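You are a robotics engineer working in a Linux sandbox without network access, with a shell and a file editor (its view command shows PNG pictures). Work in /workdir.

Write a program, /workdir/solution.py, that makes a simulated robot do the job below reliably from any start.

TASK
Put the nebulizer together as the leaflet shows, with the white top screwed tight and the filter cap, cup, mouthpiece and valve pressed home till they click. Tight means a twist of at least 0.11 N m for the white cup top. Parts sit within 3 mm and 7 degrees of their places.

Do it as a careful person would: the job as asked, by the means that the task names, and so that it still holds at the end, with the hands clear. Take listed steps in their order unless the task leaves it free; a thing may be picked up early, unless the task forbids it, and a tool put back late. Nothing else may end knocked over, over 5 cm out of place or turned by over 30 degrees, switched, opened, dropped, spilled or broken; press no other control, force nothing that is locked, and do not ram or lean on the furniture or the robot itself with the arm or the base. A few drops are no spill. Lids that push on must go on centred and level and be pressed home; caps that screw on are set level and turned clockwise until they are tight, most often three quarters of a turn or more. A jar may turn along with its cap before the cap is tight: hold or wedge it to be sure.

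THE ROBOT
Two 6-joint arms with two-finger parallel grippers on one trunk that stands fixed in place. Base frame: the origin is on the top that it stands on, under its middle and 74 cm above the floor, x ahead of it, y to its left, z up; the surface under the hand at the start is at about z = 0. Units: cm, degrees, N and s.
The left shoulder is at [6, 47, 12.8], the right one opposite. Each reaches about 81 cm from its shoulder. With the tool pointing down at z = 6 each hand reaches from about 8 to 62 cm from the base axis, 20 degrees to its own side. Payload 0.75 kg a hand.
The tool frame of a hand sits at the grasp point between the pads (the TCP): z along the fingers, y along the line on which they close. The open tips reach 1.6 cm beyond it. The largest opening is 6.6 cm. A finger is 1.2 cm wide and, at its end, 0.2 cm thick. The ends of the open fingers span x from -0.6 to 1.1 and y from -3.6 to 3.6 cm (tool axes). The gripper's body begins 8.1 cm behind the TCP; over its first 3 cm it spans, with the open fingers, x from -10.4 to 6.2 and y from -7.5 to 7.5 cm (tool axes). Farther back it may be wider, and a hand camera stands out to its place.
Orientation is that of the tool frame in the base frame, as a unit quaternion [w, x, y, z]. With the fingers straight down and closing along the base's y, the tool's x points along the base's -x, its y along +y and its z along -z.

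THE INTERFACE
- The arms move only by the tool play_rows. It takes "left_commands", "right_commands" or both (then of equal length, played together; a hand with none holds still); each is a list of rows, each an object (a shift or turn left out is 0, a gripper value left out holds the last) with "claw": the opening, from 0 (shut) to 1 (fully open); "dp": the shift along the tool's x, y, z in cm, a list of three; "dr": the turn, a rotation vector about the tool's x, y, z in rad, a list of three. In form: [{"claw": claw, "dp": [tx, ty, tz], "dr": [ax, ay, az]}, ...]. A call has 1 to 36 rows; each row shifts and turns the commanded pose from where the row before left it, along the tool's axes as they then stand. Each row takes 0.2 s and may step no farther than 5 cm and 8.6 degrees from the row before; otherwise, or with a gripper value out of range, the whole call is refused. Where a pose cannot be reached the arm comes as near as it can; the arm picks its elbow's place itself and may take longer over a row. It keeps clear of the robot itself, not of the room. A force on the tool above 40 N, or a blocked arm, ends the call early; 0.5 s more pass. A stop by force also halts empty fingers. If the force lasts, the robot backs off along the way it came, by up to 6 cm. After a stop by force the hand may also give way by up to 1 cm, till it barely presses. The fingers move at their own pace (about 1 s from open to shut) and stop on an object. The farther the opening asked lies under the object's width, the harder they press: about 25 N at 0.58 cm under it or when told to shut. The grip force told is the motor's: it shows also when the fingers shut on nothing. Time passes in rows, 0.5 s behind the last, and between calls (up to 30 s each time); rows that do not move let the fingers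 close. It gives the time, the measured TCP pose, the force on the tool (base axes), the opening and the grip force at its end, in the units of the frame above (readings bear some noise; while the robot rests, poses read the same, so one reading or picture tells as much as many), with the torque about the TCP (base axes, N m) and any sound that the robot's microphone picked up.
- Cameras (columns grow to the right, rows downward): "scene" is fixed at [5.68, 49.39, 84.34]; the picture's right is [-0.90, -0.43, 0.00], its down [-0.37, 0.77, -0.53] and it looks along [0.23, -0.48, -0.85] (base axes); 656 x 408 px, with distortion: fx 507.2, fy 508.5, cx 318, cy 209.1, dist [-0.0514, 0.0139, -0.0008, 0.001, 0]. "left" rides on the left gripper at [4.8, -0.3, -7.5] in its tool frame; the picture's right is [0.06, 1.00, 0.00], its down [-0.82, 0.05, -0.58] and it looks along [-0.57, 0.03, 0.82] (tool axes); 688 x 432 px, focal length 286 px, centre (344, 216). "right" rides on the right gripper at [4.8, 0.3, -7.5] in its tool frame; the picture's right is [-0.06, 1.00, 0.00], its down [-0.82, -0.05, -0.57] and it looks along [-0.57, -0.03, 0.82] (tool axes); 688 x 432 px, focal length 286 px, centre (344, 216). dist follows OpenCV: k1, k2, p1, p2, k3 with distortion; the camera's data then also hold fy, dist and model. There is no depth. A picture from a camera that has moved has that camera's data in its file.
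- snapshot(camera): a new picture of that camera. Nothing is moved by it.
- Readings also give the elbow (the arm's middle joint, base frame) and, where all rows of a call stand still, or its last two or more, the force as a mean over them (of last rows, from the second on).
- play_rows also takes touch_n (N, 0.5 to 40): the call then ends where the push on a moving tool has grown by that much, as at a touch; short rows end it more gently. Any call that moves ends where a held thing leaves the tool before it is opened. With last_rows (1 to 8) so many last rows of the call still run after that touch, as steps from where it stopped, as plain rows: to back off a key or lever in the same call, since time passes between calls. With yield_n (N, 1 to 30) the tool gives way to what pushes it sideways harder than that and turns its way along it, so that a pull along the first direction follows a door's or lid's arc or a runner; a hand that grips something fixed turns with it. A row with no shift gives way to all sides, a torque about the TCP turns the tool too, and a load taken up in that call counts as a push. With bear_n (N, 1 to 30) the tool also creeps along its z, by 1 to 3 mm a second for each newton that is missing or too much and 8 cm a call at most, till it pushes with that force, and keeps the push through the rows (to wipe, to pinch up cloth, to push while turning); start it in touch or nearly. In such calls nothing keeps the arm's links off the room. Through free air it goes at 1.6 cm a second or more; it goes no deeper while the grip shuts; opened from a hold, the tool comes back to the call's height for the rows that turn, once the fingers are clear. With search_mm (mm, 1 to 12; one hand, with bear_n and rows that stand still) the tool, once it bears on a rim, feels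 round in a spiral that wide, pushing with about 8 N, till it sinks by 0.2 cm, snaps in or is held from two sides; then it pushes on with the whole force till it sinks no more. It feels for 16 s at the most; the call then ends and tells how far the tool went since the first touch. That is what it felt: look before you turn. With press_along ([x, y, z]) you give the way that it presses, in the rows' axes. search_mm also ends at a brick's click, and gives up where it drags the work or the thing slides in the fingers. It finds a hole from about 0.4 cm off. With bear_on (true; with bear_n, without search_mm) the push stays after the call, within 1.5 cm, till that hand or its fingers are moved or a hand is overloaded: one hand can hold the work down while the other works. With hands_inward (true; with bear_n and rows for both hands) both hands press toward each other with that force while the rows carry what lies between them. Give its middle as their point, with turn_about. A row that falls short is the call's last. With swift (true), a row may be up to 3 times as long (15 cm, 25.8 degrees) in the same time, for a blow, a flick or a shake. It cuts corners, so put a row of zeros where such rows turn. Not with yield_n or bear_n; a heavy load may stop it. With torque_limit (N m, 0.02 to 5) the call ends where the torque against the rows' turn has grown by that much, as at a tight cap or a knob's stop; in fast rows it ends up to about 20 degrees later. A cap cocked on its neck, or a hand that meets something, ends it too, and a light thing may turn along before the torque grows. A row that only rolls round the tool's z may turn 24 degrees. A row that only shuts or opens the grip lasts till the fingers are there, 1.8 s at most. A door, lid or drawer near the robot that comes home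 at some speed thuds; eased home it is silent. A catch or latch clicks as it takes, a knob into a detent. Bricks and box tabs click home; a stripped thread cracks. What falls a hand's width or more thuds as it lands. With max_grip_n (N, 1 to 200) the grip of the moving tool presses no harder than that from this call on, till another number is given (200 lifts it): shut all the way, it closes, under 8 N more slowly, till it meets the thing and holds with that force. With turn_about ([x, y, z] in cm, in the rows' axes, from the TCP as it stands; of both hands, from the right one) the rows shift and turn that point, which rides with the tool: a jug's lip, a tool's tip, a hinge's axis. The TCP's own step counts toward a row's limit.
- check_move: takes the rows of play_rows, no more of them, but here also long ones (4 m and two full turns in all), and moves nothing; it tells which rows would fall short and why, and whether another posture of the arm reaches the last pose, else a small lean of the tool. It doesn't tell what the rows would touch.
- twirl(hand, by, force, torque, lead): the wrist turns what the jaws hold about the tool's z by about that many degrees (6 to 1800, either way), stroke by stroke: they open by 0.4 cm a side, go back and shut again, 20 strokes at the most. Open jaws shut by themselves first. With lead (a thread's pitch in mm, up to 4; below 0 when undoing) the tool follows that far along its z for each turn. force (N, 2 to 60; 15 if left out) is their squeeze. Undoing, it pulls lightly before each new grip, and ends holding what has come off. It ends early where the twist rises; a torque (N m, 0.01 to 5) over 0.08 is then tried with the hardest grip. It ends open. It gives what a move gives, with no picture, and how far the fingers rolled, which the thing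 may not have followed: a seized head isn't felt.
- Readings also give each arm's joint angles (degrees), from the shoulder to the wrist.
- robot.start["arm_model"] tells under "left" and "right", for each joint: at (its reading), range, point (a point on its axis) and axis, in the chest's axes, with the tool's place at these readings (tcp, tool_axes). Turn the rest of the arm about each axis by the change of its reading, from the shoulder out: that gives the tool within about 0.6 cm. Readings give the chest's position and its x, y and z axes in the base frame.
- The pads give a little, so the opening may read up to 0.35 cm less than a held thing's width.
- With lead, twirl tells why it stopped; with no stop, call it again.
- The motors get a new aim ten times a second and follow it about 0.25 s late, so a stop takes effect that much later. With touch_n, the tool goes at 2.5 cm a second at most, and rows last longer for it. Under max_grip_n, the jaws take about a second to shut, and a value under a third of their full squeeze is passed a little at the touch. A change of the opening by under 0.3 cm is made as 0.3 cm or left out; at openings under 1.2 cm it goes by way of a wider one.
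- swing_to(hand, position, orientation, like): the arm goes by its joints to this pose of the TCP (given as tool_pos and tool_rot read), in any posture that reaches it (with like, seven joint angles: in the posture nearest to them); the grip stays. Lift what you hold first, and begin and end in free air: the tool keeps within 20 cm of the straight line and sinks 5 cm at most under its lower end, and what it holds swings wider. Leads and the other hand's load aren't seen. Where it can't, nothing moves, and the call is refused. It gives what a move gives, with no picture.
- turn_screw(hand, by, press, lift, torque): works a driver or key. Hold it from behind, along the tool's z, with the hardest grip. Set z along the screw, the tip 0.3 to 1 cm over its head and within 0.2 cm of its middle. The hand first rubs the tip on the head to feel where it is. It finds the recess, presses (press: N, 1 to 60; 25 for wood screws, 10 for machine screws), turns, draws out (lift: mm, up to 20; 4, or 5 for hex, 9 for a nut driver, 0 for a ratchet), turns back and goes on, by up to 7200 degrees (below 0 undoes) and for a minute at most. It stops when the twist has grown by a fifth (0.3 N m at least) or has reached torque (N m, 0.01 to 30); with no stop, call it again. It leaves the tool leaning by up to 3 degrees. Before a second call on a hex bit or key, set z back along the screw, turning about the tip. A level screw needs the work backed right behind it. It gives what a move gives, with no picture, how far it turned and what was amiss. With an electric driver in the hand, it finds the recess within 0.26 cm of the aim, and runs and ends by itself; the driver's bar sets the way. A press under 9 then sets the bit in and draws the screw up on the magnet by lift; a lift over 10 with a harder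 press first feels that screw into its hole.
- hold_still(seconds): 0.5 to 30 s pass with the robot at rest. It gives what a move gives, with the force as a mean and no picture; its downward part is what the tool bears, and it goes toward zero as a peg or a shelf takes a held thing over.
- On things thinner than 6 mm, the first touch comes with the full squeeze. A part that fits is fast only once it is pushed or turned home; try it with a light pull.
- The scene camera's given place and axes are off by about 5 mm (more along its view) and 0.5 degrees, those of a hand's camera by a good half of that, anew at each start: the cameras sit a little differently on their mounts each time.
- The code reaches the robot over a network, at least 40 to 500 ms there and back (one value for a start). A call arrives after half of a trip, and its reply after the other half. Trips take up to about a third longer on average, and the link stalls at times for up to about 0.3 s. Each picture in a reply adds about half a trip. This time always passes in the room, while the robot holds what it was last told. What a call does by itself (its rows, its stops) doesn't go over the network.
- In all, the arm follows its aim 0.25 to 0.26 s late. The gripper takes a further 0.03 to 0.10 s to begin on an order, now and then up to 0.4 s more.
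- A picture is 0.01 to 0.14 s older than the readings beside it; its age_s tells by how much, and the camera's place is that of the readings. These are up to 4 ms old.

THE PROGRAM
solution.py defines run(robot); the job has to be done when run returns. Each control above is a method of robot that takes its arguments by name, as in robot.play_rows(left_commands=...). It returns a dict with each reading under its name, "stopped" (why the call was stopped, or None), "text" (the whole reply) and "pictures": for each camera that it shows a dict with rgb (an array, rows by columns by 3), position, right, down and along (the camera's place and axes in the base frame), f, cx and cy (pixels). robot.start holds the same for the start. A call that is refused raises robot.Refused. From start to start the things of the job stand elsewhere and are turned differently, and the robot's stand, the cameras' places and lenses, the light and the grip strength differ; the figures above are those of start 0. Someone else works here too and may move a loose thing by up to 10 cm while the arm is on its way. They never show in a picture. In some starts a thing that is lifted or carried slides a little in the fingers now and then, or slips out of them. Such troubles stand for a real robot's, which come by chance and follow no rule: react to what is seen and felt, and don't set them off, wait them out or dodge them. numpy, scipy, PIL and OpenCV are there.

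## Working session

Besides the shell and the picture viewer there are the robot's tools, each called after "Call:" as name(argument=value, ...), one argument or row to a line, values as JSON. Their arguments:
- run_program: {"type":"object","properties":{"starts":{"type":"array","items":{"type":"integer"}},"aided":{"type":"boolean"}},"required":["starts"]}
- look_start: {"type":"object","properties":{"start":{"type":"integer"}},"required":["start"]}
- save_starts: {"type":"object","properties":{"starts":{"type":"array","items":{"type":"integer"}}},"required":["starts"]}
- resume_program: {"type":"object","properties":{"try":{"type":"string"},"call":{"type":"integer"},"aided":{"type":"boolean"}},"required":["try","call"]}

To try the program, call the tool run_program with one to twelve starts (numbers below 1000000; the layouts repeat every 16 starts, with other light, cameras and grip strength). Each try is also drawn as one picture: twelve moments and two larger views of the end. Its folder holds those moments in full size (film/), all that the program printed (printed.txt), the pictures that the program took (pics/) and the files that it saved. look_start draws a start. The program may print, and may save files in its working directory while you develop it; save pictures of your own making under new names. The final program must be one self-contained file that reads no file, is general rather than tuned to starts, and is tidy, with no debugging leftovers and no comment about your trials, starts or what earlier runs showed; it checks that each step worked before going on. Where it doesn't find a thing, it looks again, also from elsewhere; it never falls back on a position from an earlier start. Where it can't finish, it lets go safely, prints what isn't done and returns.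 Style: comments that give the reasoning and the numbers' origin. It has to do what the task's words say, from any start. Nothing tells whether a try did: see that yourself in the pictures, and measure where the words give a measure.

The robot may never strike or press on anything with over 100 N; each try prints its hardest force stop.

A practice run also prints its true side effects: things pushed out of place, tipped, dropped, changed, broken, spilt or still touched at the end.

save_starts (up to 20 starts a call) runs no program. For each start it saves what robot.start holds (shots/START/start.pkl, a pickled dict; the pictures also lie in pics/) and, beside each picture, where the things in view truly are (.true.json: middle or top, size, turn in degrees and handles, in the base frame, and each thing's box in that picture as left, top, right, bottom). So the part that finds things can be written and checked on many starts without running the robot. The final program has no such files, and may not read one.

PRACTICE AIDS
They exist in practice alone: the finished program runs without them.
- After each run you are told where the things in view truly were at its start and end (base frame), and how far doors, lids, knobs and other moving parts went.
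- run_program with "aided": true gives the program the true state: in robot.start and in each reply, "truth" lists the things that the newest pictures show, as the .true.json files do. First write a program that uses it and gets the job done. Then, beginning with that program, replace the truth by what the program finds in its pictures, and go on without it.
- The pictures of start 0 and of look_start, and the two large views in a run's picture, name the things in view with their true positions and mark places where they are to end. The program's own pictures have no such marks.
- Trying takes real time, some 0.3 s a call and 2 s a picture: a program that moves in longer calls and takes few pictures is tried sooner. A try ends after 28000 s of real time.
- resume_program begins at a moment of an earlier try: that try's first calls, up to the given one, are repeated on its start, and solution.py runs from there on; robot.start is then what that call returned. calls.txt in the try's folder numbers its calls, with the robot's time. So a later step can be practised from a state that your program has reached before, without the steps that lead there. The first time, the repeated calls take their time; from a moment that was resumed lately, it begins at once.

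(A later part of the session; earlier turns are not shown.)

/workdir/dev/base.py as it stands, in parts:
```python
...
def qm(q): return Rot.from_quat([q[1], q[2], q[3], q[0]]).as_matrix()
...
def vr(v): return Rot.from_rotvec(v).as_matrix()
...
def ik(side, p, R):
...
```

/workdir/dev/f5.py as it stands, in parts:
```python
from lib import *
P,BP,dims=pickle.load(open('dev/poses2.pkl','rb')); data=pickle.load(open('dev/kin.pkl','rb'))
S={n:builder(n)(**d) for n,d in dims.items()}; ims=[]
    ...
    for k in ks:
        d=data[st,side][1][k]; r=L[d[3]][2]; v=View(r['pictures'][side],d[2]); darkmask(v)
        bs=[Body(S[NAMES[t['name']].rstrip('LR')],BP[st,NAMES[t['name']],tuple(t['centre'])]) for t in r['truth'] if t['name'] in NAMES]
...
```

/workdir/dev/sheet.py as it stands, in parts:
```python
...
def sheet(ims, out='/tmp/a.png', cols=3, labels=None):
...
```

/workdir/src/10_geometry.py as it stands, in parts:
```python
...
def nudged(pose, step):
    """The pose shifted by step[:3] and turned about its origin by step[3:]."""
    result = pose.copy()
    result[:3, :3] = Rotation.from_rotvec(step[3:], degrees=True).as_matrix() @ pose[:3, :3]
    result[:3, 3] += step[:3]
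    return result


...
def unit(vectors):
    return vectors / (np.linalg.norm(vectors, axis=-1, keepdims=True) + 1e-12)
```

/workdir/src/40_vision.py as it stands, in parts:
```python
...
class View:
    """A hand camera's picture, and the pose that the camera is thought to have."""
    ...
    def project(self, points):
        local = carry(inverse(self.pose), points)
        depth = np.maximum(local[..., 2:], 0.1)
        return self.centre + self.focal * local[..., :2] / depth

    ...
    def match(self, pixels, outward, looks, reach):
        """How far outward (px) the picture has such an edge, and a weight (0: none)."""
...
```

View /tmp/a.png

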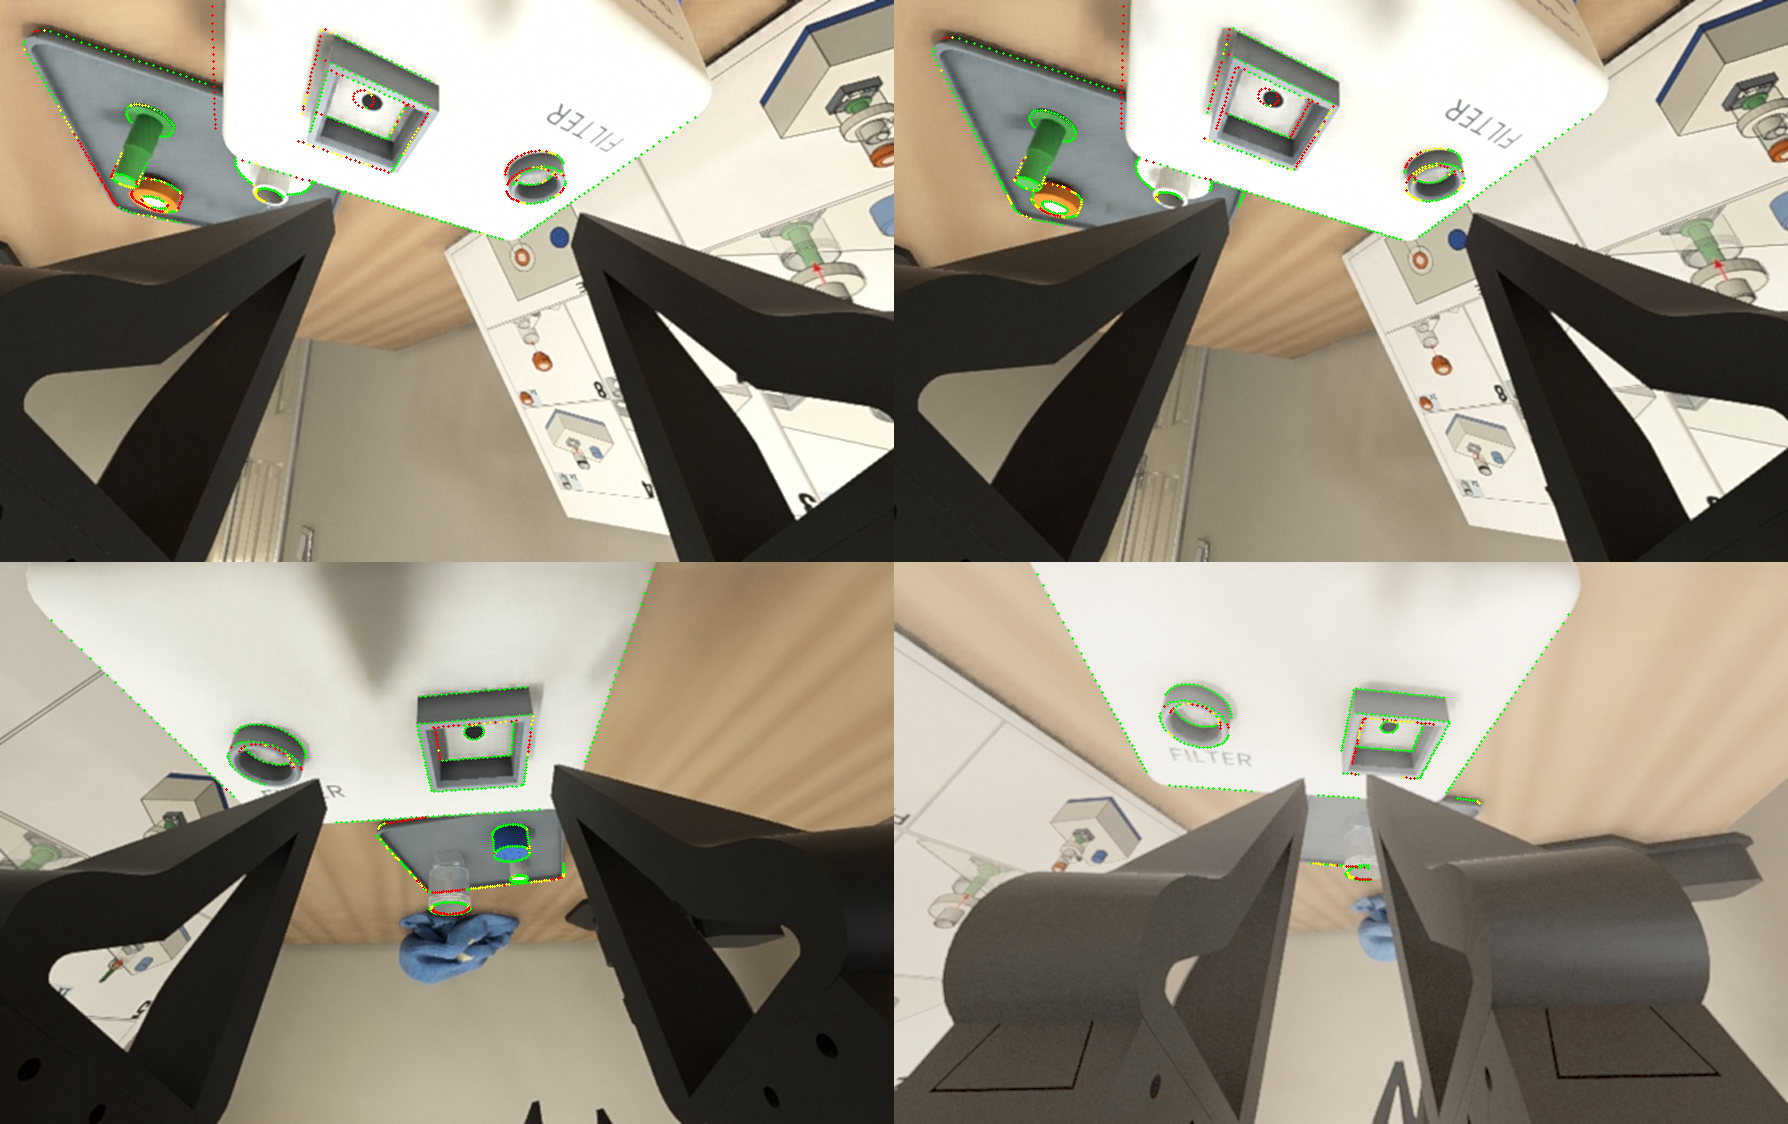

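```bash
cd /workdir && cat > dev/f6.py <<'EOF'
from lib import *
from scipy.optimize import least_squares
data=pickle.load(open('dev/kin.pkl','rb'))
mounts={(3,'left'):[-0.45,0.23,0.24,-0.03,-0.22,-0.01],(3,'right'):[-0.49,0.21,0.2,-0.47,0.27,0],(4,'left'):[0,-0.06,-0.07,-0.43,0.03,0.01],(4,'right'):[0.41,0.28,-0.26,0.28,-0.01,-0.02],
(8,'left'):[0.08,-0.2,-0.04,0.12,0,0.04],(8,'right'):[0.37,0.36,-0.26,-0.22,-0.06,0],(11,'left'):[-0.14,-0.04,-0.03,0.14,-0.02,0.02],(11,'right'):[0.08,0.01,-0.14,-0.11,-0.08,0.01]}
F=[]
for k,(M,D) in data.items():
    L=pickle.load(open(f'runs/004_start{k[0]}/log.pkl','rb'))
    for d in D:
        if d[0]=='finger' and d[4]>1: F.append((k,View(L[d[3]][2]['pictures'][k[1]],None),d[4]))
    print(k,[d[4] for d in D if d[0]=='finger'],np.round(M[:3,3],3),np.round(Rotation.from_matrix(M[:3,:3]).as_euler('ZXY',degrees=True),2))
def segs(g,w,s):
    xa,xb,ya,xa1,ya1,t,xd,yd=g; h=w/2
    S=[((xa,h+ya,1.6),(xa1,h+ya1,-4),(0,-1,0),30),((xa,h+ya,1.6),(xb,h+ya,1.6),(0,0,1),8),((xb,h+ya,1.6),(xb,h+t,1.6),(1,0,0),2),((xb,h+t,1.6),(xd,h+yd,-2.0),(1,0,0),25)]
    return [(np.array(a)*[1,s,1],np.array(b)*[1,s,1],np.array(o)*[1,s,1],n) for a,b,o,n in S]
def pts(x,k,v,w):
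    i=list(mounts).index(k); v.pose=nudged(data[k][0],x[8+6*i:14+6*i]); P=[];O=[]
    for s in (1,-1):
        for a,b,o,n in segs(x[:8],w,s):
            p=a+np.outer(np.linspace(.15,.85,n) if n>2 else [.4,.6],b-a); px=v.project(p); t=unit(px[-1]-px[0]); nn=np.array([t[1],-t[0]]); nn*=np.sign(nn@(v.project(p[:1]+o*.01)[0]-px[0])); P.append(px); O.append(np.tile(nn,(n,1)))
    return np.concatenate(P),np.concatenate(O)
x0=np.r_[-0.4,0.5,0,-1.0,0,0.2,1.0,1.4,np.concatenate(list(mounts.values()))]; x=x0.copy()
for reach in (40,30,20,10,5,3,2):
    T=[]
    for k,v,w in F:
        px,o=pts(x,k,v,w); v.channels[...,0]=np.minimum(v.channels[...,0],100); d,ww=v.match(px,o,np.tile(DARK,(len(px),1)),reach); T.append((px+o*d[:,None],o,ww))
    def res(x): return np.r_[np.concatenate([np.sum((pts(x,*f)[0]-t)*o,1)*ww for f,(t,o,ww) in zip(F,T)])*.5,((x-x0)[8:].reshape(-1,6)/[.03,.03,.2,.15,.15,.3]).ravel()]
    s=least_squares(res,x,loss='cauchy',f_scale=reach/4,max_nfev=6); x=s.x
print(x[:8],np.median(abs(s.fun))*2); print(x[8:].reshape(-1,6))
ims=[]
for f in (F[3],F[14]):
    px,_=pts(x,*f); im=(255*(f[1].rgb/255)**.6).astype(np.uint8)
    for p in px: cv2.circle(im,(int(p[0]+.5),int(p[1]+.5)),1,(255,0,0),-1)
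    for y in np.arange(1.5,6,.2): p=f[1].project(np.array([[1.75,f[2]/2+y,-3.2]]))[0]; cv2.circle(im,(int(p[0]+.5),int(p[1]+.5)),1,(0,255,0),-1)
    ims.append(im)
sheet(ims,cols=2)
EOF
python3 dev/f6.py
```

```text
(3, 'left') [5.0, 3.3, 1.71, 0.0, 6.6] [ 4.76 -0.28 -7.5 ] [ 86.57 -35.1    0.06]
(3, 'right') [5.0, 3.3, 1.71, 0.0, 6.6] [ 4.81  0.2  -7.55] [ 93.36 -35.13  -0.01]
(4, 'left') [4.99, 3.3, 1.69, 0.0, 6.55] [ 4.76 -0.28 -7.51] [ 86.6  -35.1   -0.06]
(4, 'right') [4.99, 3.3, 1.69, 0.0, 6.6] [ 4.8   0.2  -7.54] [ 93.48 -35.09  -0.03]
(8, 'left') [5.0, 3.29, 1.71, 0.0, 6.61] [ 4.76 -0.28 -7.5 ] [ 86.53 -35.07  -0.02]
(8, 'right') [5.0, 3.29, 1.71, 0.0, 6.58] [ 4.81  0.2  -7.54] [ 93.44 -35.08   0.04]
(11, 'left') [5.0, 3.3, 1.71, 0.0, 6.6] [ 4.77 -0.28 -7.49] [ 86.53 -35.13  -0.04]
(11, 'right') [5.0, 3.3, 1.71, 0.0, 6.6] [ 4.8   0.2  -7.55] [ 93.39 -35.06  -0.03]
[-0.18  0.79  0.03 -2.12  0.55  0.16  1.57  1.7 ] 0.27945674516563535
[[-0.45  0.2   0.23 -0.29 -0.25  0.14]
 [-0.49  0.25  0.18 -0.29  0.32  0.23]
 [ 0.04 -0.08 -0.03 -0.45 -0.   -0.08]
 [ 0.41  0.28 -0.3   0.28  0.02 -0.01]
 [ 0.06 -0.26 -0.05 -0.04  0.02 -0.31]
 [ 0.34  0.47 -0.45  0.22 -0.06  0.41]
 [-0.13 -0.11 -0.18 -0.04 -0.04 -0.41]
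 [ 0.08  0.02 -0.1  -0.11 -0.09  0.1 ]]
```

View /tmp/a.png

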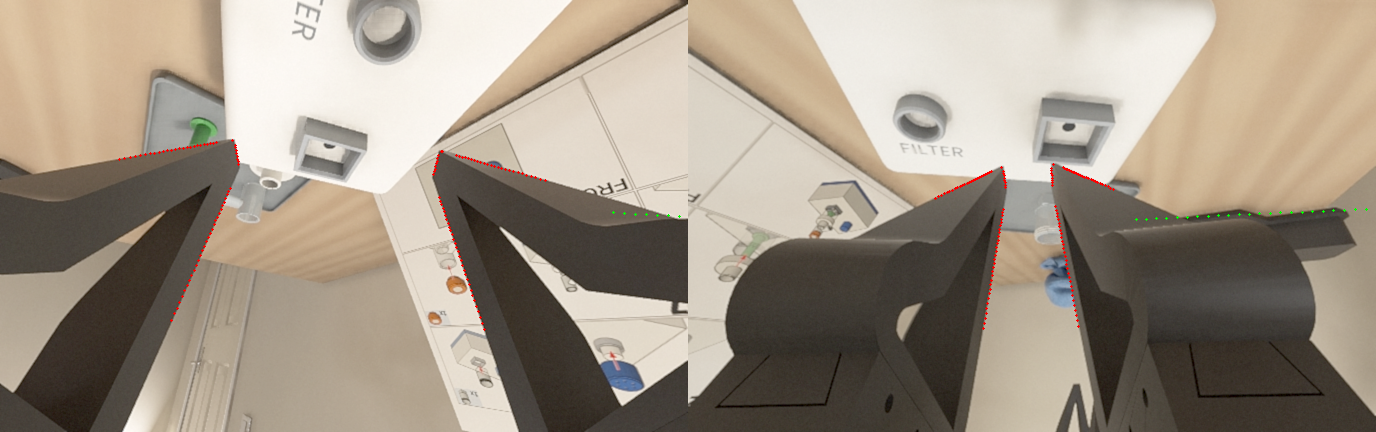

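```bash
cd /workdir && cat > dev/a4.py <<'EOF'
import sys; sys.path.insert(0,'dev')
from base import *
from scipy.optimize import least_squares
for st in (3,4,8,11):
  L=pickle.load(open(f'runs/004_start{st}/log.pkl','rb'))
  for side in ('left','right'):
    r=L[0][2]; cp=np.array(r[side+'_tool_pos']); cR=qm(r[side+'_tool_rot']); D=[]
    for n,kw,r,tag in L:
        if n=='play_rows' and side+'_commands' in kw:
            path=[]
            for row in kw[side+'_commands']:
                cp=cp+cR@np.array(row.get('dp',[0,0,0])); cR=cR@vr(row.get('dr',[0,0,0])); path.append(ik(side,cp,cR))
            qr=np.delete(r[side+'_joint angles'],2); w=cp-12*cR[:,2]
            D.append((path,qr,np.hypot(w[0]-6,abs(w[1]-(47 if side=='left' else -47))),tag))
    def res(x):
        q=D[0][1]; out=[]
        for path,qr,rad,tag in D:
            db=x[:6].copy(); db[1]+=x[12]*(rad-40)/40
            for c in path: q=np.clip(q,c+x[6:12]-db,c+x[6:12]+db)
            out.append(qr-q)
        return np.ravel(out)
    s=least_squares(res,np.r_[.13,.7,.37,.25,.42,.25,np.zeros(7)],loss='soft_l1',f_scale=.15); e=s.fun.reshape(-1,6)
    big=np.array([len(d[0])>2 and d[3][:3] not in('fin',) for d in D])
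    print(st,side,s.x[:6],s.x[6:12],s.x[12:],'small',e[~big].std(0),'big',e[big].std(0))
EOF
python3 dev/a4.py
```

```text
3 left [-0.07  0.69  0.24 -0.04  0.07  0.06] [ 0.11  0.18  0.23 -0.23  0.02  0.08] [0.57] small [0.13 0.16 0.14 0.39 0.2  0.37] big [0.16 0.28 0.26 0.33 0.29 0.4 ]
3 right [-0.04  0.78  0.19  0.02  0.01  0.13] [ 0.04  0.48  0.12 -0.14  0.08 -0.08] [0.63] small [0.08 0.2  0.25 0.19 0.29 0.2 ] big [0.14 0.34 0.39 0.27 0.4  0.29]
4 left [-0.04  0.81  0.31 -0.08  0.09 -0.46] [ 0.19  0.29  0.24 -0.42 -0.11  0.62] [1.57] small [0.16 0.21 0.18 0.43 0.25 0.39] big [0.19 0.35 0.27 0.36 0.36 0.42]
4 right [-0.18  0.74  0.27  0.19 -1.02  0.22] [ 0.29  0.44  0.11 -0.38  1.11  0.16] [0.89] small [0.1  0.21 0.21 0.3  0.26 0.28] big [0.17 0.32 0.25 0.43 0.3  0.37]
8 left [-4.92  0.75  0.29 -0.05  0.11  0.07] [ 4.98  0.57 -0.01 -0.24  0.21  0.21] [1.16] small [0.13 0.26 0.21 0.38 0.23 0.38] big [0.23 0.46 0.34 0.25 0.35 0.38]
8 right [ 0.04  0.83  0.34  0.19 -0.84  0.32] [-0.02  0.68  0.02 -0.05  1.03 -0.04] [0.59] small [0.07 0.25 0.26 0.22 0.26 0.27] big [0.14 0.42 0.34 0.18 0.39 0.24]
11 left [-0.03  0.77  0.23 -0.3   0.13 -0.39] [ 0.2   0.19  0.2  -0.31 -0.07  0.84] [1.55] small [0.13 0.19 0.19 0.43 0.21 0.42] big [0.15 0.37 0.28 0.33 0.3  0.37]
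11 right [ 0.05  0.73  0.28  0.14 -0.09  0.2 ] [ 0.06  0.49  0.05 -0.26  0.2  -0.05] [1.19] small [0.09 0.25 0.17 0.19 0.22 0.21] big [0.18 0.43 0.3  0.41 0.34 0.33]
```

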